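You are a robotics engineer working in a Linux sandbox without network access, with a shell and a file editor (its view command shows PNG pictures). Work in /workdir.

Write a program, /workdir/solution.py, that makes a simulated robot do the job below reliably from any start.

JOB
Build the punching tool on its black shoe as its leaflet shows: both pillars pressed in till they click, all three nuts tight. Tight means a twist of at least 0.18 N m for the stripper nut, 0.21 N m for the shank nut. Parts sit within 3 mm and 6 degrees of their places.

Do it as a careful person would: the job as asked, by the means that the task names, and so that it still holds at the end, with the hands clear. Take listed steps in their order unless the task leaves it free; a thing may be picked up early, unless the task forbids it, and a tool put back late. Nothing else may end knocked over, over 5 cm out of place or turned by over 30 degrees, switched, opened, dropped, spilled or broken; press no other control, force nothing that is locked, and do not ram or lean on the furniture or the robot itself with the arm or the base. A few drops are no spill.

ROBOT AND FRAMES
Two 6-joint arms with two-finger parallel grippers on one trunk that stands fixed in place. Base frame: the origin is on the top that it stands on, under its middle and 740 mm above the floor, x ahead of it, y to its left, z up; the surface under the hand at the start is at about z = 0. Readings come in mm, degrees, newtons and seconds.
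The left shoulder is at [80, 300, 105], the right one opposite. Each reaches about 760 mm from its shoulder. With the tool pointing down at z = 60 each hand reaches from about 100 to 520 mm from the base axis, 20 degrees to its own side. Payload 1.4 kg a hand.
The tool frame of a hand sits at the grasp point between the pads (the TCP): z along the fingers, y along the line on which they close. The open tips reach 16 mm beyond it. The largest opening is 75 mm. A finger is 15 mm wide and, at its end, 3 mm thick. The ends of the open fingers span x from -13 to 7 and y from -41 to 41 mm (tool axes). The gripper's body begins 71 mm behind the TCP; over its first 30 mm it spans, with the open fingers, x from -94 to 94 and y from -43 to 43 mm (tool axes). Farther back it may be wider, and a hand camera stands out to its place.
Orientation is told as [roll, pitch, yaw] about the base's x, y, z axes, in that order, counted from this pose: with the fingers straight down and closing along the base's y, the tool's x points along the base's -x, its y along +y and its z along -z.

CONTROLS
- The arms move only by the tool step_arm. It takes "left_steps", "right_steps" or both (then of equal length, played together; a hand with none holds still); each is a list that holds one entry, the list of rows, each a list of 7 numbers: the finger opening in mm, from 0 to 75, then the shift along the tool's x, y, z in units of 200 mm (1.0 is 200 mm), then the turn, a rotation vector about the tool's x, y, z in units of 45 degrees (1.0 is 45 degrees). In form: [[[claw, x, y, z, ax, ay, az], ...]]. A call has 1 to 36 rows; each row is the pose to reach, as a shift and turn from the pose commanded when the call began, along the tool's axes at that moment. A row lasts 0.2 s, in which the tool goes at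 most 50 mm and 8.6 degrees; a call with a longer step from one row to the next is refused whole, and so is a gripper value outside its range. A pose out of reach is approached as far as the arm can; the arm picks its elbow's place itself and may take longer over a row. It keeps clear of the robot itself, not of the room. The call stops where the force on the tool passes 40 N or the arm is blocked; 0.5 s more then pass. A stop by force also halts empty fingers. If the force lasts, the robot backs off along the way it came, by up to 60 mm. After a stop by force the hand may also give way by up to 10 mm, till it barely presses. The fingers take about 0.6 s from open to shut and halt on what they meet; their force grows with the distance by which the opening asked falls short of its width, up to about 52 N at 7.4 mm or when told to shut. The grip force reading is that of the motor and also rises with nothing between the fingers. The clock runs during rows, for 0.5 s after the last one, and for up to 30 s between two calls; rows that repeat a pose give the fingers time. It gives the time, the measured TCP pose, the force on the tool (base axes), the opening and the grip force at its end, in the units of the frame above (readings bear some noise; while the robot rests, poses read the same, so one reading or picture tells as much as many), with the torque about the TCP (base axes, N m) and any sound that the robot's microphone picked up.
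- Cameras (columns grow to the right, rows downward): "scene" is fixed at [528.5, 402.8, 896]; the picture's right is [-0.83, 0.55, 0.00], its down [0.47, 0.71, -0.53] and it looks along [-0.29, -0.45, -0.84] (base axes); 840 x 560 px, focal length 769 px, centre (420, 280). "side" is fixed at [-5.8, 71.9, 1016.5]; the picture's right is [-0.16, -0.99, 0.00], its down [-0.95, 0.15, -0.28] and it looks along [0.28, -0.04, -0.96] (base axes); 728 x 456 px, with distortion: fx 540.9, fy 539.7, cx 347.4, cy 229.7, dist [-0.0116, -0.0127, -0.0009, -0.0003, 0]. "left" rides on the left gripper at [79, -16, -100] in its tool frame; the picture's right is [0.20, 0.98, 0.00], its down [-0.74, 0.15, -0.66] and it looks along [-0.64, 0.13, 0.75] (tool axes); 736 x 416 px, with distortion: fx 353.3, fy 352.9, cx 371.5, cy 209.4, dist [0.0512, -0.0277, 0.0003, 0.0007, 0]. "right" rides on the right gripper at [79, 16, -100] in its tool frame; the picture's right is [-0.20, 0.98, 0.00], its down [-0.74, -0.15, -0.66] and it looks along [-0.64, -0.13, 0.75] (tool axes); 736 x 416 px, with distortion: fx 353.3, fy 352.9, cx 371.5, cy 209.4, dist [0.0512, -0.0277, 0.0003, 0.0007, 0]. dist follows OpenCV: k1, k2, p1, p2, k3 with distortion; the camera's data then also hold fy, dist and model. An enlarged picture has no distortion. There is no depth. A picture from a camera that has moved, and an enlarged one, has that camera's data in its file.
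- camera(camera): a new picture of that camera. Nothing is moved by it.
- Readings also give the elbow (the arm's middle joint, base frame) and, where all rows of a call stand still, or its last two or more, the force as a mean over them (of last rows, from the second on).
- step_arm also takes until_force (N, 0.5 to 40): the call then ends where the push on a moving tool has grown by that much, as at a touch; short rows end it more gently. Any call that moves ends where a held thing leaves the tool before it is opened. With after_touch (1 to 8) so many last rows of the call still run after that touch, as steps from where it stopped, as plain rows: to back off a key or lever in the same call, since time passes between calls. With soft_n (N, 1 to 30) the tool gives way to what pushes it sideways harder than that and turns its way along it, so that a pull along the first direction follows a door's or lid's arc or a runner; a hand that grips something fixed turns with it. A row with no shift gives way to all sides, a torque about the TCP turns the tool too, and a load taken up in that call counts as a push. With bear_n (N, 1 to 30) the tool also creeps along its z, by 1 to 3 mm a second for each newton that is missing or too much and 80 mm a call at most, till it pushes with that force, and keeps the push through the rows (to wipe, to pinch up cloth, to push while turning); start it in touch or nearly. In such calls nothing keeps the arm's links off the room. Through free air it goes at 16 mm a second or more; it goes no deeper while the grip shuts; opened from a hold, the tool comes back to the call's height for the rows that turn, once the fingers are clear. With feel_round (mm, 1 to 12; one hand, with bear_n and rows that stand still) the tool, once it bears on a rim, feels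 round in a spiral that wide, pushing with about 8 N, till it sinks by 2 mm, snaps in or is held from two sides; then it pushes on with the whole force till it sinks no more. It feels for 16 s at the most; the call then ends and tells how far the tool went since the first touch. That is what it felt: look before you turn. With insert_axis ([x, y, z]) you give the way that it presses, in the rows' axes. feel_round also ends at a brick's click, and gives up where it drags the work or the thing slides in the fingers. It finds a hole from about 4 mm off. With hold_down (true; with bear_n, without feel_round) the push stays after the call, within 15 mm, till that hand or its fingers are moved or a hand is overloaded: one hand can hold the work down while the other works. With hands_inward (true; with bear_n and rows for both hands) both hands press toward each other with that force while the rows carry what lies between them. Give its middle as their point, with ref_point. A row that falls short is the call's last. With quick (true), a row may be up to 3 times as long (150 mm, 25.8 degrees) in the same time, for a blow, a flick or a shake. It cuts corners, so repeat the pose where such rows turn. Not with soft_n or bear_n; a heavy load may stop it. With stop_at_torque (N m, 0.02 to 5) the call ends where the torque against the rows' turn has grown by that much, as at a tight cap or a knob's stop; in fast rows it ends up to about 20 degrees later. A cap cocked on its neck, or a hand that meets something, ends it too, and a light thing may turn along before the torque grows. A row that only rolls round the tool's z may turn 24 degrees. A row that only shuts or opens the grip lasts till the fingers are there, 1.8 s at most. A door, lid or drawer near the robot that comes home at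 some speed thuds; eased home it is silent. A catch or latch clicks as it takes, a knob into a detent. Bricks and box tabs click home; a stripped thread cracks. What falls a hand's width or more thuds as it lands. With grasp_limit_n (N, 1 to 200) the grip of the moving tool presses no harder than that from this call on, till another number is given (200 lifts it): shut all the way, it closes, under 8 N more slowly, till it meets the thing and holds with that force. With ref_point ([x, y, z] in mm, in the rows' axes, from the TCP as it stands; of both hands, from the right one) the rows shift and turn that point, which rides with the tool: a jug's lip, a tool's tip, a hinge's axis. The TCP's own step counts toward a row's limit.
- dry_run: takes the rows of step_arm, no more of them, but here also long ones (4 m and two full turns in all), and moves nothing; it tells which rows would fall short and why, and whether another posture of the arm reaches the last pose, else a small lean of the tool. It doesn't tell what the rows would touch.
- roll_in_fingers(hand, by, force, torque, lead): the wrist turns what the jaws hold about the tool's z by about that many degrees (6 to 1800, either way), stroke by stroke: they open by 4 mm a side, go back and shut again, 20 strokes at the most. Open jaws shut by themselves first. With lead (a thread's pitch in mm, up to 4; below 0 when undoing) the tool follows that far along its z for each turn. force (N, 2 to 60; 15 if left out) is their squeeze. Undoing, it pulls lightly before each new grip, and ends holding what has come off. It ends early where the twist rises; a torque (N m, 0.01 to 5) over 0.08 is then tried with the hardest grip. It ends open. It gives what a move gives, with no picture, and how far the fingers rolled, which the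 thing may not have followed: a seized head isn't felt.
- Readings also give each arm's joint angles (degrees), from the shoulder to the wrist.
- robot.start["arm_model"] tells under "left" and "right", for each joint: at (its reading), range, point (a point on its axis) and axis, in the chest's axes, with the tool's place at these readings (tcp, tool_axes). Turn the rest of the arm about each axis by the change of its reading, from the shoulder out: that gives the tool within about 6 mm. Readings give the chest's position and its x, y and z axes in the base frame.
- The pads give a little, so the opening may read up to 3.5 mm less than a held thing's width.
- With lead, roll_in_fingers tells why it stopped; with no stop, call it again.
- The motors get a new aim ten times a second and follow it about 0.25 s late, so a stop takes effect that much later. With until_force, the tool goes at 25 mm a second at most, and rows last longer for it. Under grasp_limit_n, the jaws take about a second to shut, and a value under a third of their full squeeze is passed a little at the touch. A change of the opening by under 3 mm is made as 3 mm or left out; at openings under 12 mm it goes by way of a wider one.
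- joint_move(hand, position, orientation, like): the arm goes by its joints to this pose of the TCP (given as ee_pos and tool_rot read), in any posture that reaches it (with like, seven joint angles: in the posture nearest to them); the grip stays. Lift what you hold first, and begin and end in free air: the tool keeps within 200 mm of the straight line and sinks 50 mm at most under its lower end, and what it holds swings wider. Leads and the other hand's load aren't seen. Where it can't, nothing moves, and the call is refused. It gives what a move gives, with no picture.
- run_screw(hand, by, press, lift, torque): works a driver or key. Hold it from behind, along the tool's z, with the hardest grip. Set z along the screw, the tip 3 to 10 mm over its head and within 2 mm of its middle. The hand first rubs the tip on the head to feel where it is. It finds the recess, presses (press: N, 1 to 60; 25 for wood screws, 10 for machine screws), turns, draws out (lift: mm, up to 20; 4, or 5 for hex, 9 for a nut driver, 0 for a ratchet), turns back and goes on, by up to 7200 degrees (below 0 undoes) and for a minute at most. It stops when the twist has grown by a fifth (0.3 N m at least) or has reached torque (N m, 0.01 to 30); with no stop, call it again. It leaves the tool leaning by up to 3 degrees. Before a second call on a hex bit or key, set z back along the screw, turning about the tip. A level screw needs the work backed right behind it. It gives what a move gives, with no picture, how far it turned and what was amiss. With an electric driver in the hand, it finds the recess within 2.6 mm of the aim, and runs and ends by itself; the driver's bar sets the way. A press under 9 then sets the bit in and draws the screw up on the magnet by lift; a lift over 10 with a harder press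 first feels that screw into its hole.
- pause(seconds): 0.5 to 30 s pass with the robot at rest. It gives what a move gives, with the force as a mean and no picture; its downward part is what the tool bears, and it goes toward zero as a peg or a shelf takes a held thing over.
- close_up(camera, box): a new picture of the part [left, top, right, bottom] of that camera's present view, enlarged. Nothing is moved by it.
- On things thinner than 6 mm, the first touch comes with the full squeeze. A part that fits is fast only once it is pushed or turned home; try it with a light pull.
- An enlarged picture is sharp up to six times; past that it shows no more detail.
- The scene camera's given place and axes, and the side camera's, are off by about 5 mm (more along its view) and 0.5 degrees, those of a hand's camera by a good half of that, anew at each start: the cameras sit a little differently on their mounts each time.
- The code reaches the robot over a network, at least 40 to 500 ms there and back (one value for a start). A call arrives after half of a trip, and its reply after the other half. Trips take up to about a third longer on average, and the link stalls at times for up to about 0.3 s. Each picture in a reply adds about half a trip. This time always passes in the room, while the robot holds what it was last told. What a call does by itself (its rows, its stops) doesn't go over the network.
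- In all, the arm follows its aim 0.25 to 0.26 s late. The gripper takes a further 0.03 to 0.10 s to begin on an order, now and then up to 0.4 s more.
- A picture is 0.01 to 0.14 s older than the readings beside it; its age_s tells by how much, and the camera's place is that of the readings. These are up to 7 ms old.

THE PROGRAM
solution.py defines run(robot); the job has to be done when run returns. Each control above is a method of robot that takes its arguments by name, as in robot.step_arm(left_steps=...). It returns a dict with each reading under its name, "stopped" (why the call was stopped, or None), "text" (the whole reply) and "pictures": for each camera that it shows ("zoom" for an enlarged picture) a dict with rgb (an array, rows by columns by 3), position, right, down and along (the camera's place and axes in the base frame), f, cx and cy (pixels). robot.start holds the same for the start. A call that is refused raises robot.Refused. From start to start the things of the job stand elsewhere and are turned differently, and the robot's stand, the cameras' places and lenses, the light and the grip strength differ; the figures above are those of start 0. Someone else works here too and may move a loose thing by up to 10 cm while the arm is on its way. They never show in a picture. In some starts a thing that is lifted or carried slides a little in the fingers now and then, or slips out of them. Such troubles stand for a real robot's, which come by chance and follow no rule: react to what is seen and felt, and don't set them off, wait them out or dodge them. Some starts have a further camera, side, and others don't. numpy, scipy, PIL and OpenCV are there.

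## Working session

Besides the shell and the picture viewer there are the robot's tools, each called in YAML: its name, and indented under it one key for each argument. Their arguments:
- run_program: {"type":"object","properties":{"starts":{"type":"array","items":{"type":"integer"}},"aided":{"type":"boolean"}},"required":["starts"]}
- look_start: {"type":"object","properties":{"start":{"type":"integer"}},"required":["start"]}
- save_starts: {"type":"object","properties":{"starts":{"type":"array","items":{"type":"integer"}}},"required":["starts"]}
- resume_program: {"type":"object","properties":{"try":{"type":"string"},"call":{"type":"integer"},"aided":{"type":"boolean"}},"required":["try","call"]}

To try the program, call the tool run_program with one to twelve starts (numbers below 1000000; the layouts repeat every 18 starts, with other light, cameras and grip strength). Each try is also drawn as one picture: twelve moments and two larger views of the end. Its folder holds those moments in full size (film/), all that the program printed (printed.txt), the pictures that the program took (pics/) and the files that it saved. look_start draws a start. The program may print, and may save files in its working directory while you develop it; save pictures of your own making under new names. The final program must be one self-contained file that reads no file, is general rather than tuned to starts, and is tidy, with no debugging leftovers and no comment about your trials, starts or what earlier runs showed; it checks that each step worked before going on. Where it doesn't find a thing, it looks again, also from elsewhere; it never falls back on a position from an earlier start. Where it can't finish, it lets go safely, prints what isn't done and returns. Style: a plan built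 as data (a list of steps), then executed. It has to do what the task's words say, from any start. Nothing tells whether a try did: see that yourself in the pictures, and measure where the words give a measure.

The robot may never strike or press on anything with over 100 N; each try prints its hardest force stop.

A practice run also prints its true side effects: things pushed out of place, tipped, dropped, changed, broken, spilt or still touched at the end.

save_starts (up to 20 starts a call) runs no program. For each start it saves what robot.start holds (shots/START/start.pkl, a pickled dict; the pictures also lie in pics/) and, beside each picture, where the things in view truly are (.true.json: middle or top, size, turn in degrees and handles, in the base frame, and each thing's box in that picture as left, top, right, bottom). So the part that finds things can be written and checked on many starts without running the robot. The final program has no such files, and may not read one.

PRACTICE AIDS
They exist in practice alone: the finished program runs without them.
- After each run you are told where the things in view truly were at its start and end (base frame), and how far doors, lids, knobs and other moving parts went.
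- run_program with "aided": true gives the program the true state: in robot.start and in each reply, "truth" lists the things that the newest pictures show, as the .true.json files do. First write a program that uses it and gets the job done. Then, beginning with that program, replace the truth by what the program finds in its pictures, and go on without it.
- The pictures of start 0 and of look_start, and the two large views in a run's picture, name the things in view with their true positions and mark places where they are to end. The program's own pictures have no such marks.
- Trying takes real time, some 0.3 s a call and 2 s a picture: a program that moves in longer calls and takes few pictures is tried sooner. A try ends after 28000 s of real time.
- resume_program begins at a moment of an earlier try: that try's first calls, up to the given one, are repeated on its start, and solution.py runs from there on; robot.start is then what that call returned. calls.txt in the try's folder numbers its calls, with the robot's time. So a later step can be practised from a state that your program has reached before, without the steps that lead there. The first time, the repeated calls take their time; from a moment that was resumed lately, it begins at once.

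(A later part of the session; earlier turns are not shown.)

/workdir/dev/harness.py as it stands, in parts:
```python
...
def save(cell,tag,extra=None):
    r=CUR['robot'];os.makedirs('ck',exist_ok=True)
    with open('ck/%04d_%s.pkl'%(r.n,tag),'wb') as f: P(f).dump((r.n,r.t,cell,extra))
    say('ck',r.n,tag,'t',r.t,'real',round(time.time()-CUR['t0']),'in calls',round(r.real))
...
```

```bash
cd /workdir; for s in 154 160 162; do echo == $s; cat runs/066_start$s/printed.txt; done; sed -n 1,348p src/j_skills.py
```

```text
== 154
put on the second stripper nut: the fingers missed the stripper nut
The punching tool is built.
== 160
lay the stripper bar on the studs: the fingers missed the stripper bar
tighten the second stripper nut: the fingers missed the stripper nut
tighten the second stripper nut: the fingers missed the stripper nut
put on the shank nut: the fingers missed the shank nut
The punching tool is built.
== 162
slip the first spring over its pillar: the spring does not go onto its seat
slip the first spring over its pillar: the right arm cannot reach along its way
The punching tool is built.


# ---------------------------------------------------------------- taking parts and setting them down

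def best_tool(cell, arm, grasp, thing, pose, rise, carried, inertia=.5):
    """The tool pose and opening for a grasp of a thing at this pose; inertia favours the arm's present posture."""
    options = Options(arm, [grasp], pose, cell.all_but(thing), rise, carried)
    best = np.argmin(options.cost[0] + inertia * options.detour[0])
    if not np.isfinite(options.cost[0, best]):
        raise NoWay(f'the {arm.name} hand has no room to hold the {thing.kind.name}')
    return options.tools[0, best], options.opening[0, best]


def check_hold(arm, view):
    """Measures how the part lies in the fingers: as it was gripped, or else where it has slid or swung to."""
    thing, hold = arm.held, arm.gripped
    middle = hold[:3, :3] @ thing.kind.middle + hold[:3, 3]
    expected = 1 + len(view.outline(thing.kind.shape, inv(arm.mount) @ hold)[0])

    def fitted(swung, *options):
        sighting = Sighting(view, thing.kind.shape, (), lambda x: inv(arm.mount) @ about(middle, x) @ hold)
        x, _ = fit([sighting], [0, 0, 0, 0, swung, 0], *options)
        shown = np.clip(sighting.count / expected, .3, 1.4)  # a pose that hides its edges proves less
        return (min(sighting.support, .5) + max(sighting.support - .5, 0) * shown - .15 * abs(x[4]),
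                about(middle, x) @ hold)

    support, hold_now = fitted(0, [4, 2, 4, .008, .015, .015], 4)
    to_beat = support + (.25 if arm.grasp.blind else .04 if thing.kind is PUNCH else .15 if thing.kind.round else .1)
    slid = [fitted(swung, [8, 1, 8, .008, .15, .015], 16, WIDE) for swung in np.linspace(-.3, .3, 7) if to_beat < .92]
    if any(other > to_beat for other, _ in slid):
        support, hold_now = max(slid, key=lambda pair: pair[0])
        arm.gripped, arm.grasp = hold_now, copy.copy(arm.grasp)
        arm.grasp.hand = inv(hold_now)
    if support < .4:
        raise Trouble(f'the {thing.kind.name} is not seen in the fingers')
    arm.hold, thing.pose = hold_now, arm.tool @ hold_now


def reach_for(cell, arm, thing, grasp):
    """Brings the open fingers round a part and gives the tool's pose, or None if the part was not quite there."""
    cell.park(cell.other(arm))
    tool, opening = best_tool(cell, arm, grasp, thing, levelled(thing), APPROACH, False)
    cell.travel(arm, joints_for(arm.base, backed_off(tool, APPROACH)), opening)
    expected = thing.middle
    if not cell.look_at(arm, thing, 12):
        if not inspect(cell, thing):
            cell.lose(thing)
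        return None
    if norm(thing.middle - expected) > 8:
        return None
    cell.look_round(arm, thing, carry(tool, hand_balls(arm.name, round(opening))[:, :3]))
    tool, opening = best_tool(cell, arm, grasp, thing, levelled(thing), APPROACH, False, inertia=20)
    tool = thing.pose @ inv(levelled(thing)) @ tool
    way = joints_for(arm.base, np.array([backed_off(tool, rise) for rise in (42, 30, 20, 10, 0)]))
    if not abs(way[0] - arm.joints).max() < 12 * DEG or np.isnan(way).any():
        return None
    arm.follow(way, 10, opening)
    return tool


def take(cell, arm, thing, grasp):
    """Picks a part up. Tells False, with the hand empty, if the grasp has to be planned anew."""
    try:
        tool = reach_for(cell, arm, thing, grasp)
    except NoWay:
        return False
    if tool is None:
        return False
    arm.heard = cell.other(arm).heard = ''
    arm.grip(0, grasp_limit_n=200)
    if abs(arm.width + .6 - grasp.width) > 2.2:
        raise Trouble(f'the fingers missed the {thing.kind.name}')
    thing.pose, propped = tool @ inv(grasp.hand), thing.propped
    arm.held, arm.grasp, thing.propped, thing.trust = thing, grasp, False, 0.
    arm.hold = arm.gripped = inv(arm.tool) @ thing.pose
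    try:
        arm.draw_off(shift(z=APPROACH - 8) @ arm.tool, 15)
        check_hold(arm, cell.snap(arm, thing.corners, 8))
    except Trouble:
        if not arm.has_lost_hold:  # what it holds is stuck, or is not as expected, so it is put back
            arm.draw_off(shift(z=1) @ tool, 10)
            thing.propped = propped
            let_go(arm, APPROACH)
        raise
    return True


def lined_up(arm, tool, target):
    """The tool pose near this one that brings the held part onto the target's axis."""
    part = tool @ arm.hold
    if arm.held.kind.round:
        target = pose_of((swing(part[:3, 2], target[:3, 2]) @ part)[:3, :3], target[:3, 3])
    elif target[:3, 0] @ part[:3, 0] < 0:
        target = target @ turn('z', np.pi)
    return target @ inv(arm.hold)


def sink(arm, force, way, **options):
    """Lets the hand go straight down by up to way mm, pressing with this force."""
    down = (arm.tool[:3, :3].T @ -UP).tolist()
    return arm.play(np.tile(arm.aim, (int(np.clip(5 + way / 2.4, 5, 36)), 1)),
                    bear_n=force, insert_axis=down, **options)


def let_go(arm, rise):
    arm.held = None
    arm.reset_aim()
    arm.grip(min(arm.width + 10, 75))
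    arm.draw_off(backed_off(arm.tool, rise), 10)


@replanning
def bring_over(cell, arm, rests):
    """Carries the held part to just above the easiest of these resting poses, and gives that one.

    A part that has slid in the fingers may have to be let go a little higher, or with one end raised.
    """
    thing = arm.held
    for rise, lean in ((0, 0), (5, 0), (12, 0), (20, 0), (20, .4), (28, .55)):
        poses = shift(z=rise) @ np.array(rests) @ about(thing.kind.middle, [0, 0, 0, 0, -lean, 0])
        costs = [Options(arm, [arm.grasp], pose, cell.all_but(thing), 30, True).best[0] for pose in poses]
        if np.isfinite(costs).any():
            break
    rest = poses[np.argmin(costs)]
    tool = lined_up(arm, best_tool(cell, arm, arm.grasp, thing, rest, 30, True)[0], rest)
    cell.travel(arm, joints_for(arm.base, shift(z=30) @ tool))
    with contextlib.suppress(Trouble):
        check_hold(arm, cell.snap(arm, thing.corners, 8))
    arm.vet(arm.aims_for(arm.line_to(lined_up(arm, tool, rest)), 10))
    arm.slide(shift(z=5) @ lined_up(arm, tool, rest), 10)
    return rests[np.argmin(costs)]


def set_down(cell, arm, rests):
    """Lays or stands the held part on the table."""
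    thing, rest = arm.held, bring_over(cell, arm, rests)
    sink(arm, 3, thing.middle[2] - Thing(thing.kind, rest).middle[2])
    thing.pose = rest
    let_go(arm, APPROACH)
    if not cell.look_at(arm, thing, 12) and not inspect(cell, thing):
        cell.lose(thing)


def circle(arm, tool, radius):
    """Lets the held part bear lightly on what stops it, and moves it in a spiral round this pose, out and back.

    The arm trails most as it reaches out and draws in, so the spiral is stretched that way.
    """
    phase, out = np.linspace(0, np.pi, 60)[:, None], unit(tool[:2, 3] - arm.base[:2, 3])
    spiral = radius * np.sin(phase) * (1.8 * np.cos(10 * phase) * out + np.sin(10 * phase) * [-out[1], out[0]])
    arm.reset_aim()
    arm.play(arm.aims_for(joints_for(arm.base, shift(*spiral.T) @ tool), .92 * radius, bearing=2.5)[:36])


class Insertion:
    """A held part on its way down to a seat on the shoe, which it begins to enter lead_in mm higher."""

    def __init__(self, cell, arm, seat, lead_in):
        self.cell, self.arm, self.thing, self.seat, self.lead_in = cell, arm, arm.held, seat, lead_in
        self.tool = best_tool(cell, arm, arm.grasp, self.thing, cell.shoe.pose @ seat, lead_in + HOVER, True)[0]
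        self.aside = np.eye(4)

    def over(self, rise):
        """The tool's pose with the part this high over its seat."""
        return lined_up(self.arm, self.tool, self.cell.shoe.pose @ self.aside @ shift(z=rise) @ self.seat)

    @property
    def height(self):
        return (inv(self.cell.shoe.pose @ self.seat) @ self.thing.pose)[2, 3]

    @property
    def miss(self):
        step = step_of(inv(self.over(self.height) @ self.arm.hold) @ self.thing.pose)
        return norm(step[:2]) + abs(step[5]) * self.thing.kind.size[0] / 3 * (not self.thing.kind.round)

    def look(self, measure_shoe):
        """Measures the part and the shoe in one picture."""
        view = self.cell.snap(self.arm, np.vstack([self.cell.shoe.corners, self.thing.corners]), 6)
        check_hold(self.arm, view)
        measure_shoe(view)

    def line_up(self):
        """Brings the part to just above its way in, by two looks. A part that hides the shoe is first held aside."""
        cell, arm, hides = self.cell, self.arm, self.thing.kind.size[0] >= SHOE.size[0]
        if hides:
            arm.draw_off(self.over(self.lead_in + HOVER) @ shift(y=-3 * CAMERA_Y[arm.name]), 12)
        self.look(cell.find_shoe)
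        arm.slide(self.over(self.lead_in + HOVER - 6), 8 if hides else 5)
        self.look(cell.follow_shoe if hides else cell.find_shoe)
        arm.slide(self.over(self.lead_in + 3), 5)
        for _ in range(3):
            if self.miss > 1:
                rises = self.lead_in + np.array([7, 5, 3])
                arm.follow(joints_for(arm.base, np.array([self.over(rise) for rise in rises])), 3)

    def feel_in(self):
        """Lowers the part, and circles it wherever it sticks. Tells whether it has reached its seat."""
        arm, drop = self.arm, self.thing.kind.drop
        arm.play(arm.aims_for(arm.line_to(self.over(self.lead_in - 5)), 2))
        for radius, force in ((0, 4), (2.8, 4), (3.8, 6), (4.8, 8)):
            if radius:
                circle(arm, self.over(self.height - 1), radius)
            if self.miss > 6.5:
                return False
            if drop <= self.height < self.lead_in - 3.5:
                sink(arm, force, self.height)
            if self.height < drop:
                return True
        return self.height < min(self.lead_in - 7, self.lead_in / 2.5, 14)

    def lift(self):
        self.arm.reset_aim()
        self.arm.draw_off(shift(z=self.lead_in + HOVER - self.height) @ self.arm.tool, 8)


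@replanning
def insert(cell, arm, seat, lead_in):
    """Sets the held part on its seat; where it does not go in, it is tried again a little aside."""
    insertion, thing = Insertion(cell, arm, seat, lead_in), arm.held
    cell.travel(arm, joints_for(arm.base, insertion.over(lead_in + HOVER)))
    arm.vet(arm.aims_for(arm.line_to(insertion.over(-2)), 10))
    for aside in ((0, 0), (1.5, 0), (-.8, 1.3), (-.8, -1.3)):
        insertion.aside = shift(*aside)
        insertion.line_up()
        if insertion.feel_in():
            thing.seat, thing.pose = seat, cell.shoe.pose @ seat
            return let_go(arm, APPROACH)
        insertion.lift()
    raise Trouble(f'the {thing.kind.name} does not go onto its seat')


# ---------------------------------------------------------------- pressing and screwing

@replanning
def press_home(cell, pillar):
    """Presses on a pillar's top with the shut fingers till it clicks."""
    stances = [Grasp(PILLAR, PILLAR.size[2], 0, 0, tilt * DEG) for tilt in (0, -12, 12)]
    for stance in stances:
        stance.hand = stance.hand @ shift(x=4 * np.sign(stance.tilt))
    arm, stance = min(itertools.product(cell.arms, stances), key=lambda pair: 12 * abs(pair[1].tilt) + Options(
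        pair[0], pair[1:], pillar.pose, cell.all_but(pillar), HOVER, True).best[0])
    cell.park(cell.other(arm))
    touch = inv(cell.shoe.pose) @ best_tool(cell, arm, stance, pillar, pillar.pose, HOVER, True)[0]
    cell.travel(arm, joints_for(arm.base, shift(z=HOVER) @ cell.shoe.pose @ touch), 0)
    cell.find_shoe(cell.snap(arm, np.vstack([cell.shoe.corners, pillar.corners]), 6))
    home = joints_for(arm.base, shift(z=-2) @ cell.shoe.pose @ touch)
    pushes = np.array([arm.aims_for([home], 40, bearing=force)[-1] for force in range(0, 41, 4)])
    arm.vet(pushes)
    arm.slide(shift(z=3) @ cell.shoe.pose @ touch, 6)
    for reached, push in enumerate(pushes):
        reply = arm.play([push, push])
        if cell.clicked or reply['stopped'] or arm.force[2] > 34:
            break
    if not reply['stopped']:
        arm.play(pushes[reached::-1])
    arm.reset_aim()
    arm.draw_off(shift(z=HOVER) @ cell.shoe.pose @ touch, 10)
    if not cell.clicked:
        raise Trouble('the pillar does not click')


def widest_sweep(cell, nut, opening):
    """The arm and the lean of its hand that turn the nut farthest in one stroke, and the spins, clockwise."""
    spins, ways = np.arange(360, -360, -5) * DEG, []
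    for arm, tilt in itertools.product(cell.arms, np.array([0, -10, 10, -20, 20]) * DEG):
        hand = Grasp(nut.kind, nut.kind.knurl + 5, 0, 5, tilt).hand
        tools = nut.pose @ turn('z', spins) @ hand
        q = joints_for(arm.base, np.array([shift(z=-8) @ tools, shift(z=4) @ tools, shift(z=HOVER) @ tools]))
        free = (arm.spare(q) > [[2 * DEG], [2 * DEG], [0]]).all(0)
        if free.any():
            centres, radii = body_balls(arm, q[1, free], opening)
            free[free] = gaps(centres, radii, cell.all_but(nut)).min(1) > 2
        runs = np.split(np.arange(len(spins)), np.flatnonzero(np.diff(free)) + 1)
        ways += [(np.ptp(spins[run]) - 3 * abs(tilt), arm, hand, spins[run])
                 for run in runs if free[run[0]] and len(run) > 12]
    if not ways:
        raise NoWay(f'no hand can turn the {nut.kind.name}')
    return max(ways, key=lambda way: way[0])[1:]


class Screwing:
    """A hand that turns a nut about the nut's own axis, stroke by stroke."""

    def __init__(self, cell, nut, seat, pitch):
        self.cell, self.nut, self.seat, self.pitch = cell, nut, seat, pitch
        self.wide = nut.kind.size[0] + 16
        self.arm, self.hand, self.spins = widest_sweep(cell, nut, self.wide)

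    def tools(self, spins, drop=0.):
        return (self.cell.shoe.pose @ self.nut.seat @ shift(z=-np.linspace(0, drop, len(spins)))
                @ turn('z', spins) @ self.hand)

    def go_in(self):
        cell, arm = self.cell, self.arm
        cell.park(cell.other(arm))
        cell.travel(arm, joints_for(arm.base, shift(z=HOVER) @ self.tools(self.spins)[0]), self.wide)
        cell.find_shoe(cell.snap(arm, np.vstack([cell.shoe.corners, self.nut.corners]), 6))
        sweep = self.tools(self.spins)
        arm.vet(arm.aims_for(joints_for(arm.base, np.vstack([sweep, shift(z=-7) @ sweep[::-1]])), 20))
        arm.slide(sweep[0], 8)

    def shut(self, force):
        self.arm.grip(0, grasp_limit_n=force)
        if abs(self.arm.width + 2 - self.nut.kind.size[0]) > 3.5:
            raise Trouble(f'the fingers missed the {self.nut.kind.name}')

    def go_back(self):
        arm = self.arm
        arm.grip(self.wide)
        path = joints_for(arm.base, self.tools(self.spins))
        arm.play(arm.aims_for(path[np.argmin(abs(path - arm.joints).max(1))::-1], 20, 22 * DEG), quick=True)

    def run(self):
        """One quick stroke with a light grip. Tells whether the nut held against it."""
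        arm, nut = self.arm, self.nut
        self.shut(25)
        drop = min(self.pitch * np.ptp(self.spins) / (2 * np.pi), nut.seat[2, 3] - self.seat[2, 3])
        aims = arm.aims_for(joints_for(arm.base, self.tools(self.spins, drop)), 40, 16 * DEG)
        held = 'torque' in (arm.play(aims, stop_at_torque=.15, quick=True)['stopped'] or '')
        nut.seat = shift(z=-drop * (not held)) @ nut.seat
        self.go_back()
        return held

    def wring(self, torque):
        """Turns in small steps with the full grip. Tells whether the twist passed the torque by a margin."""
        arm, twists = self.arm, [0.]
        self.shut(200)
        for tool in self.tools(self.spins[0] - np.arange(1, 20) * 3 * DEG):
            aim = arm.aims_for([joints_for(arm.base, tool)], 40)[-1]
            twists.append(arm.play([aim, aim])[arm.name + '_ft_torque'][2])
            if min(twists[-2:]) > torque + .14:
                break
        self.go_back()
        return np.minimum(twists[1:], twists[:-1]).max() > torque + .09


@replanning
def screw_down(cell, nut, seat, pitch, torque):
    """Runs a nut down its thread to this seat and tightens it by the torque."""
    hand = Screwing(cell, nut, seat, pitch)
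    hand.go_in()
    turns = (nut.seat[2, 3] - seat[2, 3]) / pitch + 3
    tight = any(hand.run() and hand.wring(torque) for _ in range(int(turns * 2 * np.pi / np.ptp(hand.spins)) + 1))
    if tight:
        nut.seat, nut.pose, nut.fast = seat, cell.shoe.pose @ seat, True
    hand.arm.draw_off(shift(z=HOVER + 5) @ hand.arm.tool, 10)
    if not tight:
        raise Trouble(f'the {nut.kind.name} does not get tight')
```

```bash
cd /workdir; sed -n 140,239p src/e_arm.py; cat dev/stub.py; sed -n '/^def drive/,$p' dev/harness.py; grep -h -B3 "missed the" runs/05[3-9]*/log.txt runs/06*/log.txt | cut -c1-230 | head -60
```

```text
        frames = inv(camera) @ np.array(links(self.base, self.joints))
        return [(UPPER_ARM_SHAPE, frames[1], 0.), (FOREARM_SHAPE, frames[2], 0.),
                (hand_shape(round(self.width)), frames[5], 1.5)]

    def rows(self, aims, opening):
        """The robot's argument that takes the motors to these angles, row by row."""
        steps = [step_of(pose) for pose in inv(forward(self.base, self.aim)) @ forward(self.base, aims)]
        for before, step in zip(steps, steps[1:]):
            if norm(step[3:] - before[3:]) > np.pi:
                step[3:] -= 2 * np.pi * unit(step[3:])
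        return {self.name + '_steps': [[[float(opening), *(step[:3] / 200).tolist(), *(step[3:] / (45 * DEG)).tolist()]
                                        for step in steps]]}

    def vet(self, aims):
        """Asks the robot, without moving, whether it would go through these motor angles."""
        aims = aims[np.unique(np.linspace(0, len(aims) - 1, 36).round().astype(int))]
        answer = self.robot.dry_run(**self.rows(aims, self.opening))['text']
        short = re.search(r'fall short: rows? (\d+)', answer)
        if short:
            barred = aims[[int(short[1]) - 1] + [-1] * ('no clear posture' in answer)]
            self.barred = np.vstack([self.barred, barred + self.error(barred)])
            raise Barred(f'the {self.name} arm cannot go that way')

    def play(self, aims, opening=None, **options):
        """Sends one row for each set of motor angles."""
        opening = self.opening if opening is None else opening
        reply = self.robot.step_arm(**self.rows(aims, opening), **options)
        for aim in () if reply['stopped'] else aims[:-2]:
            self.turn_motors(aim)
        self.take_in(reply)
        self.opening = opening
        gave_way = reply['stopped'] or 'out of reach' in reply['text'] or 'bear_n' in options
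        self.aim = self.motors if gave_way else aims[-1]
        if self.has_lost_hold:
            raise Trouble(f'the {self.held.kind.name} has slipped out of the fingers')
        return reply

    def aims_for(self, path, stride, swivel=7. * DEG, bearing=0.):
        """Motor angles along a path of true joint angles, at most stride mm and swivel apart.

        They allow for friction and a held part's weight, and let that part or the fingertips bear down by some newtons.
        """
        path = np.array(path)
        path = np.vstack([self.motors + self.slack, path - self.error(path - self.error(path))])
        fine = np.vstack([np.linspace(a, b, 12, endpoint=False) for a, b in zip(path, path[1:])] + [path[-1]])
        poses = forward(self.base, fine)
        moves = inv(poses[:-1]) @ poses[1:]
        effort = np.maximum(norm(moves[:, :3, 3], axis=1) / stride,
                            Rotation.from_matrix(moves[:, :3, :3]).magnitude() / swivel)
        effort = np.r_[0, np.cumsum(effort + 1e-9)]
        marks = np.linspace(0, effort[-1], int(effort[-1] * 1.04) + 2)[1:]
        aims = np.stack([np.interp(marks, effort, column) for column in fine.T], 1)
        point = carry(self.hold, self.held.kind.middle[None])[0] if self.held else (0, 0, 16)
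        weight = 9.8 * self.held.kind.mass if self.held else 0.
        droop = joint_torques(aims, [(5, point, (bearing - weight) * UP)]) / STIFFNESS
        return aims - droop + (FRICTION_LAG + PLAY) * np.tanh(np.diff(aims, axis=0, prepend=path[:1]) / (.05 * DEG))

    def follow(self, path, stride, opening=None):
        """Goes along true joint angles in free air. A miss at the end shows how the robot's command has drifted."""
        if opening is not None and abs(opening - self.opening) > 1:
            self.grip(opening)
        aims = self.aims_for(path, stride)
        self.vet(aims)
        for first in range(0, len(aims), 36):
            reply = self.play(aims[first:first + 36])
            if reply['stopped'] or abs(self.motors - aims[:first + 36][-1]).max() > 4 * DEG:
                self.reset_aim()
                raise Trouble(f"the {self.name} arm was stopped on its way ({reply['stopped']})")
        self.aim = self.aim + .6 * np.clip(self.joints - path[-1], -DEG, DEG)

    def line_to(self, goal):
        """True joint angles along the straight way to a tool pose."""
        start = self.tool
        step = step_of(inv(start) @ goal)
        count = 1 + int(norm(step[:3]) / 12 + norm(step[3:]) / .15)
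        path = joints_for(self.base, np.array([start @ nudge(step * k / count) for k in range(1, count + 1)]))
        if not (self.spare(path) > min(self.spare(self.joints), 0) - 1.5 * DEG).all():
            raise NoWay(f'the {self.name} arm cannot reach along its way')
        return path

    def slide(self, goal, stride=15.):
        self.follow(self.line_to(goal), stride)

    def draw_off(self, goal, stride):
        """Slides towards a pose in free air, as far as the arm can."""
        start = self.tool
        for share in (1, .75, .5, .25):
            with contextlib.suppress(NoWay):
                return self.slide(start @ nudge(share * step_of(inv(start) @ goal)), stride)

    def grip(self, opening, **options):
        return self.play(self.aim[None], opening, **options)

    def reset_aim(self):
        """After a touch the robot's command is unknown; a move by joints to where it stands sets it."""
        angles = Rotation.from_matrix((self.reading @ TOOL_DOWN)[:3, :3]).as_euler('xyz', degrees=True)
        self.aim = self.motors
        with contextlib.suppress(self.robot.Refused):
            self.take_in(self.robot.joint_move(hand=self.name, position=self.reading[:3, 3].tolist(),
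                                               orientation=angles.tolist()))
import sys;sys.path.insert(0,'/workdir/dev')
from harness import *
def run(robot): drive(robot)
def drive(robot,ck=None,first=0,last=99):
    rec=bool(ck and "trouble" in ck)
    robot=begin(robot);CUR['keep']=True
    if ck: cell,first=restore(ck)
    else: cell=Cell(robot)
    notes=[]
    for k,step in list(enumerate(PLAN))[first:last]:
        log('STEP',k,step.what)
        for attempt in range(ATTEMPTS):
            try:
                if attempt or rec: rec=False;G['recover'](cell)
                if attempt==2: G['check_parts'](cell)
                step.action(cell,*step.arguments);break
            except Exception as e:
                if not isinstance(e,Trouble): log(traceback.format_exc())
                say('!',k,robot.n,str(e)[:100],'/'.join(f.name for f in traceback.extract_tb(e.__traceback__)[1:5]))
                os.makedirs('ck',exist_ok=True)
                with open('ck/%04d_trouble.pkl'%robot.n,'wb') as f: P(f).dump((robot.n,robot.t,cell,k))
        else:
            say('GAVE UP at',k,step.what)
            with contextlib.suppress(Trouble,robot.Refused): G['recover'](cell)
            return cell
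        os.makedirs('ck',exist_ok=True)
        with open('ck/%04d_s%02d.pkl'%(robot.n,k+1),'wb') as f: P(f).dump((robot.n,robot.t,cell,k+1))
        log('ck',robot.n,k+1,'t',robot.t,'real',round(time.time()-CUR['t0']))
        if k==1: log(report(cell,truth_things(layout_truth(start_number()))))
    say('DONE t',robot.t,'real',round(time.time()-CUR['t0']));return cell

def inject(plan):
    """plan: {kind name: share of the carry}; lets the part fall once there."""
    p0=Arm.play
    def play(arm,aims,*a,**k):
        if arm.held and arm.held.kind.name in plan and sys._getframe(3).f_code.co_name=='travel':
            n=max(1,round(len(aims)*plan.pop(arm.held.kind.name)));p0(arm,aims[:n],*a,**k)
            t=arm.held;arm.held=None;cell=sys._getframe(3).f_locals['self']
            say('DROP',t.kind.name,CUR['robot'].n,np.rint(carry(inv(cell.shoe.pose),t.middle[None])[0]).astype(int))
            p0(arm,arm.aim[None],arm.width+6);arm.held=t;return p0(arm,arm.aim[None],0)
        return p0(arm,aims,*a,**k)
    Arm.play=play
def random_drops(count):
    rng=np.random.default_rng(start_number());names=[k.name for k in STOCK if k.grips]
    inject({n:rng.uniform(.1,1) for n in rng.choice(names,count,replace=False)})
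LOOK shank nut [ 287.84 -175.94   14.49] [-4.67 -0.19 -0.06] True False
621 step_arm right t 1134.8 rows 6  [299.6, -184.9, 22.9] [15.6, -14.4, 133.6] F [0.5, -0.4, 1.2] T [0.01, -0.01, 0.03] w 37.8 0.1  
622 step_arm right t 1136.2 rows 1 {'grasp_limit_n': 200} [300.7, -185.3, 22.6] [15.6, -14.1, 133.7] F [1.4, 0.2, 0.4] T [0.0, -0.06, 0.02] w 0.0 43.8 stopped in row 1 (right hand): the held thing left the tool; the commanded pose
>> ! 16 622 the fingers missed the shank nut mount/take
--
LOOK shank nut [ 283.18 -176.13   14.43] [-7.36  2.71  0.  ] True False
636 step_arm right t 1171.1 rows 6  [292.3, -183.8, 25.5] [16.3, -14.4, 126.3] F [1.7, 0.5, 4.0] T [0.16, 0.01, -0.05] w 37.9 0.1  
637 step_arm right t 1172.5 rows 1 {'grasp_limit_n': 200} [290.4, -184.2, 23.1] [16.5, -14.5, 126.2] F [0.0, -1.8, 0.9] T [0.02, 0.01, 0.01] w 0.0 43.9  
>> ! 16 637 the fingers missed the shank nut mount/take
--
LOOK shank nut [ 269.5  -170.89   14.41] [ 1.74 -2.89  0.08] True False
665 step_arm right t 1232.0 rows 6  [276.2, -187.3, 22.6] [1.8, -21.1, 100.3] F [-0.1, -0.4, 0.8] T [-0.01, 0.03, 0.04] w 37.9 0.0  
666 step_arm right t 1233.4 rows 1 {'grasp_limit_n': 200} [278.2, -186.9, 22.5] [1.5, -20.9, 100.5] F [-0.6, -0.6, 0.3] T [0.0, -0.03, 0.04] w 0.0 44.0  
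>> ! 16 666 the fingers missed the shank nut mount/take
--
LOOK shank nut [ 271.24 -173.78   14.49] [-6.    3.53 -0.04] True False
680 step_arm right t 1256.4 rows 6  [268.4, -184.3, 21.2] [1.6, -21.0, 94.1] F [0.6, -1.1, 0.2] T [0.01, 0.03, 0.0] w 37.9 0.1  
681 step_arm right t 1257.9 rows 1 {'grasp_limit_n': 200} [267.6, -185.0, 20.8] [1.6, -20.8, 94.0] F [0.5, -1.6, 0.2] T [-0.01, -0.03, 0.05] w 23.9 57.1  
>> ! 16 681 the fingers missed the shank nut mount/take
--
LOOK shank nut [ 270.41 -158.41   14.66] [-2.68  5.31 -0.12] True False
697 step_arm right t 1283.0 rows 6  [273.4, -170.4, 30.5] [0.4, -21.3, 85.1] F [-0.2, -1.6, 5.1] T [0.04, -0.04, 0.0] w 37.9 0.0  
698 step_arm right t 1284.4 rows 1 {'grasp_limit_n': 200} [273.8, -170.8, 31.2] [0.3, -20.9, 85.1] F [-0.5, -2.8, 11.3] T [0.0, 0.0, 0.0] w 25.1 56.7  
>> ! 16 698 the fingers missed the shank nut mount/take
--
LOOK shank nut [ 289.98 -318.64   14.58] [ 0.36  0.14 -0.02] True False
779 step_arm right t 1496.2 rows 6  [275.9, -315.2, 19.0] [2.4, -19.7, 12.5] F [1.0, 0.2, 1.8] T [0.01, 0.06, 0.03] w 38.1 0.0  
780 step_arm right t 1497.6 rows 1 {'grasp_limit_n': 200} [275.4, -315.0, 17.9] [2.3, -19.8, 12.3] F [-1.6, -0.7, 0.7] T [-0.02, -0.04, 0.06] w 28.6 57.0  
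>> ! 16 780 the fingers missed the shank nut mount/take
--
LOOK shank nut [ 290.33 -318.5    14.56] [-0.21 -0.68 -0.04] True False
792 step_arm right t 1513.2 rows 6  [276.8, -316.0, 18.8] [2.2, -19.7, 5.6] F [0.3, -0.6, 0.9] T [-0.02, 0.05, 0.0] w 38.6 0.0  
793 step_arm right t 1514.6 rows 1 {'grasp_limit_n': 200} [276.4, -316.0, 18.6] [2.3, -19.7, 5.3] F [0.5, -0.9, 1.0] T [0.04, 0.0, 0.0] w 28.6 56.6  
>> ! 16 793 the fingers missed the shank nut mount/take
--
LOOK shank nut [ 290.13 -319.18   14.52] [ 0.11 -1.37  0.2 ] True False
805 step_arm right t 1530.0 rows 6  [277.4, -314.2, 19.3] [2.3, -19.4, -1.0] F [-0.3, 0.3, 1.3] T [0.03, 0.06, 0.02] w 38.6 0.0  
806 step_arm right t 1531.4 rows 1 {'grasp_limit_n': 200} [277.6, -314.4, 19.1] [2.3, -19.5, -1.0] F [0.3, -0.9, 1.2] T [-0.01, -0.03, -0.03] w 28.8 57.5  
>> ! 16 806 the fingers missed the shank nut mount/take
--
LOOK shank nut [ 352.13 -292.3    14.85] [0.37 2.01 0.85] True False
1136 step_arm right t 1558.6 rows 6  [336.0, -299.8, 16.4] [1.0, -18.2, 43.7] F [0.3, 0.2, 1.4] T [0.03, 0.05, 0.04] w 37.8 0.1  
1137 step_arm right t 1559.6 rows 1 {'grasp_limit_n': 200} [336.6, -299.9, 15.9] [0.9, -18.3, 43.8] F [0.5, -0.4, 1.2] T [-0.02, 0.04, -0.04] w 28.5 54.0  
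>> ! 16 1137 the fingers missed the shank nut mount/take
--
LOOK die [345.78 -22.18  30.89] [0.01 0.23 0.65] True True
184 step_arm left t 270.6 rows 6  [335.9, -11.7, 44.0] [-8.0, -1.4, 44.5] F [0.1, -0.7, 0.1] T [0.06, 0.04, 0.03] w 47.3 0.2  
185 step_arm left t 272.1 rows 1 {'grasp_limit_n': 200} [337.1, -13.3, 43.3] [-8.2, -1.3, 44.5] F [0.0, 0.0, 0.0] T [-0.03, -0.04, 0.03] w 33.6 53.6  
>> ! 2 185 the fingers missed the die mount/take
```

```bash
cd /workdir; cat /tmp/bash_jobs.1000/483c3fadc6a4/stdout; for s in 160 154; do echo == $s; awk '{t[NR]=$2;n[NR]=$4} END{for(i=4;i<NR;i++) if(n[i]=="joint_move" && n[i-1]=="step_arm"){ for(j=i+1;j<=i+8;j++) if(n[j]=="joint_move"){printf "%d:",i-1; for(k=i-3;k<=j+1;k++) printf " %s(%.1f)",substr(n[k],1,1),t[k]-t[k-1]; print ""; break}}}' runs/066_start$s/calls.txt; done; grep -h "grasp_limit_n" runs/05[3-9]*/log.txt | awk '{print $NF}' | sort -n | awk '{b=int($1/5)*5;c[b]++} END{for(k in c) print k,c[k]}' | sort -n
```

```text
0 1008 [-2  7] -0.2	0 108 [3 3] -0.4	0 144 [-3  1] -0.4	0 162 [ 2 -7] -0.2	0 90 [-4 -3] -0.3	1 1009 [8 2] 0.3
1 109 [5 0] 0.2	1 145 [ 2 -1] 0.1	1 163 [ 4 -2] 0.1	1 91 [-2  1] -0.6	2 1010 [ 8 -4] 4.1	2 110 [ 5 -6] 4.2
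2 128 [1 4] 4.0	2 146 [0 7] 3.9	2 92 [-10   0] 4.4	3 1011 [0 2] 3.0	3 111 [ 4 -7] 3.8	3 147 [0 4] 2.7
3 75 [-1 -3] 3.1	3 93 [-2  3] 3.6	4 1012 [4 1] 8.1	4 112 [ 9 -7] 7.9	4 148 [ 2 -4] 7.9	4 76 [-4 -1] 6.9
4 94 [1 1] 8.1	5 1013 [-4  2] -1.2	5 113 [2 2] -1.1	5 149 [3 1] -0.9	5 95 [0 4] -1.1	6 1014 [-2  2] 0.2
6 114 [-5 -1] -0.1	6 150 [ 4 -2] -0.8	7 1015 [ 2 -1] -0.8	7 115 [-1 -5] -0.9	7 133 [2 5] -0.3	7 151 [-7 -4] -0.6
7 79 [-2  2] -1.0	7 97 [-1 -3] -0.9	8 1016 [-4 -5] -1.8	8 116 [0 0] -1.9	8 152 [15 12] -2.2	9 1017 [-3  1] -0.1
9 117 [3 3] 0.1	9 153 [-2 -1] -0.7	9 81 [ 9 -4] -1.0	10 100 [-9 -3] 1.5	10 1000 [-1 -4] 2.0	10 1018 [5 1] 1.8
10 154 [8 5] 1.6	10 64 [-1  1] 1.7	11 1001 [2 0] -0.7	11 101 [ 1 -7] -1.4	11 1019 [-6 -3] -1.3	11 155 [0 3] -1.1
11 65 [  0 -10] -1.3	12 1002 [-4 -1] 4.1	12 102 [2 3] 3.7	12 120 [-1 -1] 4.3	12 156 [ 7 -5] 3.8	12 66 [5 1] 3.6
12 84 [-2  5] 4.3	13 1003 [ 3 -4] 0.2	13 103 [-1  5] 0.8	13 121 [ 7 -1] 0.3	13 157 [0 2] 0.2	13 67 [-5 -2] 0.0
14 1004 [ 0 -3] 0.2	14 104 [6 2] 0.2	14 122 [ 7 -8] -0.4	14 158 [  7 -11] 0.7	15 1005 [ 0 -2] -0.1	15 105 [ 5 -4] -0.2
15 123 [-6 -3] -0.2	15 159 [-1  3] -0.1	15 69 [6 3] 0.2	15 87 [-6 12] -0.2	16 1006 [ 2 -7] 0.4	16 106 [5 5] -0.4
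16 124 [-6  0] -0.1	16 160 [-6 -6] -0.5	16 70 [-2 10] -0.6	17 1007 [1 8] 1.3	17 107 [-1 -4] 1.0	17 125 [ 7 -2] 1.0
17 161 [ 0 -9] 1.3	17 71 [-1 -2] 1.7				
== 160
164: d(0.1) s(1.4) s(1.4) j(0.8) s(7.2) j(0.8) s(1.0)
180: d(0.5) s(1.8) s(1.2) j(0.8) j(0.8) d(0.1)
351: d(0.8) s(0.9) s(1.5) j(0.8) s(7.4) j(0.8) s(1.0)
398: s(1.0) s(3.0) s(2.4) j(0.8) j(0.8) d(0.2)
423: s(1.0) s(3.0) s(2.6) j(0.9) j(0.8) d(0.1)
513: d(0.1) s(1.2) s(1.8) j(0.8) s(7.2) j(0.8) s(0.8)
561: d(0.8) s(1.0) s(1.6) j(0.8) s(7.2) s(1.8) j(0.8) s(1.0)
635: d(1.1) s(1.0) s(1.4) j(0.8) s(7.2) s(7.2) j(0.8) s(1.0)
737: d(0.9) s(1.7) s(1.1) j(0.8) s(1.0) d(0.1) s(1.1) j(0.9) d(0.1)
== 154
302: d(1.5) s(2.0) s(1.1) j(0.9) j(1.0) d(0.2)
355: d(0.7) s(1.1) s(1.6) j(0.9) s(7.3) j(1.0) s(1.1)
528: d(0.2) s(1.4) s(1.3) j(1.0) s(7.3) s(1.9) j(1.0) s(1.3)
0 1
20 451
25 228
40 2
45 14
50 296
55 119
60 7
```

```bash
cd /workdir; cat > solution.py <<'E'
from PIL import Image
def run(robot):
    r=robot.start
    h='left' if r['left_grip_force']>r['right_grip_force'] or r['left_ee_pos'][2]<r['right_ee_pos'][2] else 'right'
    def show(r): print(h,r['time_s'],r[h+'_ee_pos'],'w',r[h+'_width'],'f',r[h+'_grip_force'],r[h+'_force'],r['stopped'])
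    show(r)
    Image.fromarray(robot.camera(camera=h)['pictures'][h]['rgb']).save('hand.png')
    for _ in range(2): show(robot.pause(seconds=.5))
E
```

```text
(no output)
```

resume_program:
  try: "066_start160"
  call: 180

```text
start 160: the program ran to its end; ended at 252 s after 3 calls; force stops 0; side effects: none; picture: runs/069_start160/film.png
truly, at the start (base frame, mm): die shoe middle [340.0, -19.0, 28.0], turned 134.0 degrees; die spring middle [394.0, 294.0, 22.0], turned -177.0 degrees; die spring middle [114.0, 207.0, 22.0], turned 88.0 degrees; round die middle [276.0, 136.0, 11.0], turned 115.0 degrees; stripper bar middle [205.0, -46.0, 5.0], turned -34.0 degrees; punch plate middle [141.0, -147.0, 13.0], turned 13.0 degrees; round punch middle [350.0, 145.0, 37.0], turned -90.0 degrees; guide pillar middle [164.0, 79.0, 11.0], turned 93.0 degrees; stripper nut middle [417.0, -185.0, 7.0], turned -41.0 degrees; guide pillar middle [112.0, 123.0, 11.0], turned 21.0 degrees; stripper nut middle [306.0, -206.0, 7.0], turned 143.0 degrees; shank nut middle [-4.0, -101.0, 15.0], turned -93.0 degrees; round stone middle [334.0, 322.0, 10.0], turned -90.0 degrees; hexagon stone middle [336.0, 378.0, 9.0], turned -76.0 degrees; small round stone middle [282.0, 350.0, 9.0], turned -90.0 degrees; hexagon stone middle [228.0, 320.0, 9.0], turned -50.0 degrees
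truly, at the end (base frame, mm): die shoe middle [340.0, -19.0, 28.0], turned 134.0 degrees; die spring middle [394.0, 294.0, 22.0], turned -177.0 degrees; die spring middle [114.0, 207.0, 22.0], turned 88.0 degrees; round die middle [339.0, -19.0, 21.0], turned 83.0 degrees; stripper bar middle [111.0, -56.0, 5.0], turned -29.0 degrees; punch plate middle [141.0, -147.0, 13.0], turned 13.0 degrees; round punch middle [350.0, 145.0, 37.0], turned -90.0 degrees; guide pillar middle [164.0, 79.0, 11.0], turned 93.0 degrees; stripper nut middle [417.0, -185.0, 7.0], turned -41.0 degrees; guide pillar middle [112.0, 123.0, 11.0], turned 21.0 degrees; stripper nut middle [306.0, -206.0, 7.0], turned 143.0 degrees; shank nut middle [-4.0, -101.0, 15.0], turned -93.0 degrees; square stone middle [230.0, 380.0, 9.0], turned -70.0 degrees; hexagon stone middle [228.0, 320.0, 9.0], turned -50.0 degrees; small round stone middle [282.0, 350.0, 9.0], turned -90.0 degrees; hexagon stone middle [336.0, 378.0, 9.0], turned -76.0 degrees
right 249.3 [199.5, -43.8, 17.2] w 0.0 f 38.8 [-1.2, 0.3, 0.9] None
right 250.7 [199.5, -43.8, 17.2] w 0.0 f 39.7 [-0.1, 0.0, 1.2] None
right 251.8 [199.5, -43.8, 17.2] w 0.0 f 39.7 [-0.9, 0.5, 0.8] None
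```

resume_program:
  try: "066_start160"
  call: 398

```text
start 160: the program ran to its end; ended at 597 s after 3 calls; force stops 0; side effects: punch nut1 is still touched; picture: runs/070_start160/film.png
truly, at the start (base frame, mm): die shoe middle [340.0, -19.0, 28.0], turned 134.0 degrees; die spring middle [394.0, 294.0, 22.0], turned -177.0 degrees; die spring middle [114.0, 207.0, 22.0], turned 88.0 degrees; round die middle [276.0, 136.0, 11.0], turned 115.0 degrees; stripper bar middle [205.0, -46.0, 5.0], turned -34.0 degrees; punch plate middle [141.0, -147.0, 13.0], turned 13.0 degrees; round punch middle [350.0, 145.0, 37.0], turned -90.0 degrees; guide pillar middle [164.0, 79.0, 11.0], turned 93.0 degrees; stripper nut middle [417.0, -185.0, 7.0], turned -41.0 degrees; guide pillar middle [112.0, 123.0, 11.0], turned 21.0 degrees; stripper nut middle [306.0, -206.0, 7.0], turned 143.0 degrees; shank nut middle [-4.0, -101.0, 15.0], turned -93.0 degrees; round stone middle [334.0, 322.0, 10.0], turned -90.0 degrees; hexagon stone middle [336.0, 378.0, 9.0], turned -76.0 degrees; small round stone middle [282.0, 350.0, 9.0], turned -90.0 degrees; hexagon stone middle [228.0, 320.0, 9.0], turned -50.0 degrees
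truly, at the end (base frame, mm): die shoe middle [340.0, -19.0, 28.0], turned 134.0 degrees; die spring middle [394.0, 294.0, 22.0], turned -177.0 degrees; die spring middle [114.0, 207.0, 22.0], turned 88.0 degrees; round die middle [339.0, -19.0, 21.0], turned 83.0 degrees; stripper bar middle [339.0, -19.0, 39.0], turned -46.0 degrees; punch plate middle [141.0, -147.0, 13.0], turned 13.0 degrees; round punch middle [350.0, 145.0, 37.0], turned -90.0 degrees; guide pillar middle [164.0, 79.0, 11.0], turned 93.0 degrees; stripper nut middle [361.0, 2.0, 52.0], turned -148.0 degrees; guide pillar middle [112.0, 123.0, 11.0], turned 21.0 degrees; stripper nut middle [318.0, -40.0, 51.0], turned 121.0 degrees; shank nut middle [-4.0, -101.0, 15.0], turned -93.0 degrees; punching tool leaflet middle [559.0, -50.0, 133.0], turned -90.0 degrees; square stone middle [230.0, 380.0, 9.0], turned -70.0 degrees; hexagon stone middle [228.0, 320.0, 9.0], turned -50.0 degrees; small round stone middle [282.0, 350.0, 9.0], turned -90.0 degrees
right 594.9 [346.6, 17.3, 61.5] w 0.0 f 0.2 [-5.1, 2.1, -0.8] None
right 596.3 [346.6, 17.3, 61.5] w 0.0 f 0.1 [-4.1, 1.5, -0.4] None
right 597.4 [346.6, 17.3, 61.5] w 0.0 f 0.1 [-4.7, 1.8, -0.8] None
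```

resume_program:
  try: "066_start154"
  call: 302

```text
start 154: the program ran to its end; ended at 482 s after 3 calls; force stops 0; side effects: none; picture: runs/071_start154/film.png
truly, at the start (base frame, mm): die shoe middle [185.0, -144.0, 28.0], turned 167.0 degrees; die spring middle [323.0, -24.0, 22.0], turned -82.0 degrees; die spring middle [222.0, 29.0, 22.0], turned 33.0 degrees; round die middle [163.0, 32.0, 11.0], turned 53.0 degrees; stripper bar middle [422.0, -217.0, 5.0], turned -85.0 degrees; punch plate middle [282.0, -341.0, 13.0], turned 85.0 degrees; round punch middle [400.0, 45.0, 37.0], turned -90.0 degrees; guide pillar middle [418.0, -137.0, 11.0], turned 37.0 degrees; stripper nut middle [391.0, -54.0, 7.0], turned 99.0 degrees; guide pillar middle [388.0, 154.0, 11.0], turned -15.0 degrees; stripper nut middle [201.0, -303.0, 7.0], turned -113.0 degrees; shank nut middle [383.0, -489.0, 15.0], turned -141.0 degrees; hexagon stone middle [386.0, 278.0, 9.0], turned -76.0 degrees; round stone middle [384.0, 222.0, 10.0], turned -90.0 degrees; small round stone middle [332.0, 250.0, 9.0], turned -90.0 degrees; square stone middle [280.0, 280.0, 9.0], turned -70.0 degrees
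truly, at the end (base frame, mm): die shoe middle [185.0, -144.0, 28.0], turned 167.0 degrees; die spring middle [323.0, -24.0, 22.0], turned -82.0 degrees; die spring middle [222.0, 29.0, 22.0], turned 33.0 degrees; round die middle [185.0, -144.0, 21.0], turned -5.0 degrees; stripper bar middle [185.0, -145.0, 39.0], turned -13.0 degrees; punch plate middle [282.0, -341.0, 13.0], turned 85.0 degrees; round punch middle [400.0, 45.0, 37.0], turned -90.0 degrees; guide pillar middle [418.0, -137.0, 11.0], turned 37.0 degrees; stripper nut middle [192.0, -115.0, 51.0], turned 93.0 degrees; guide pillar middle [388.0, 154.0, 11.0], turned -15.0 degrees; stripper nut middle [217.0, -254.0, 7.0], turned -109.0 degrees; shank nut middle [383.0, -489.0, 15.0], turned -141.0 degrees; square stone middle [280.0, 280.0, 9.0], turned -70.0 degrees; hexagon stone middle [278.0, 220.0, 9.0], turned -50.0 degrees; small round stone middle [332.0, 250.0, 9.0], turned -90.0 degrees; hexagon stone middle [386.0, 278.0, 9.0], turned -76.0 degrees
right 478.5 [200.8, -309.4, 21.2] w 0.0 f 41.4 [0.6, 0.4, 0.5] None
right 480.2 [200.8, -309.4, 21.2] w 0.0 f 42.1 [1.3, 0.3, 0.2] None
right 481.4 [200.8, -309.4, 21.2] w 0.0 f 42.0 [0.4, 0.7, -0.5] None
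```

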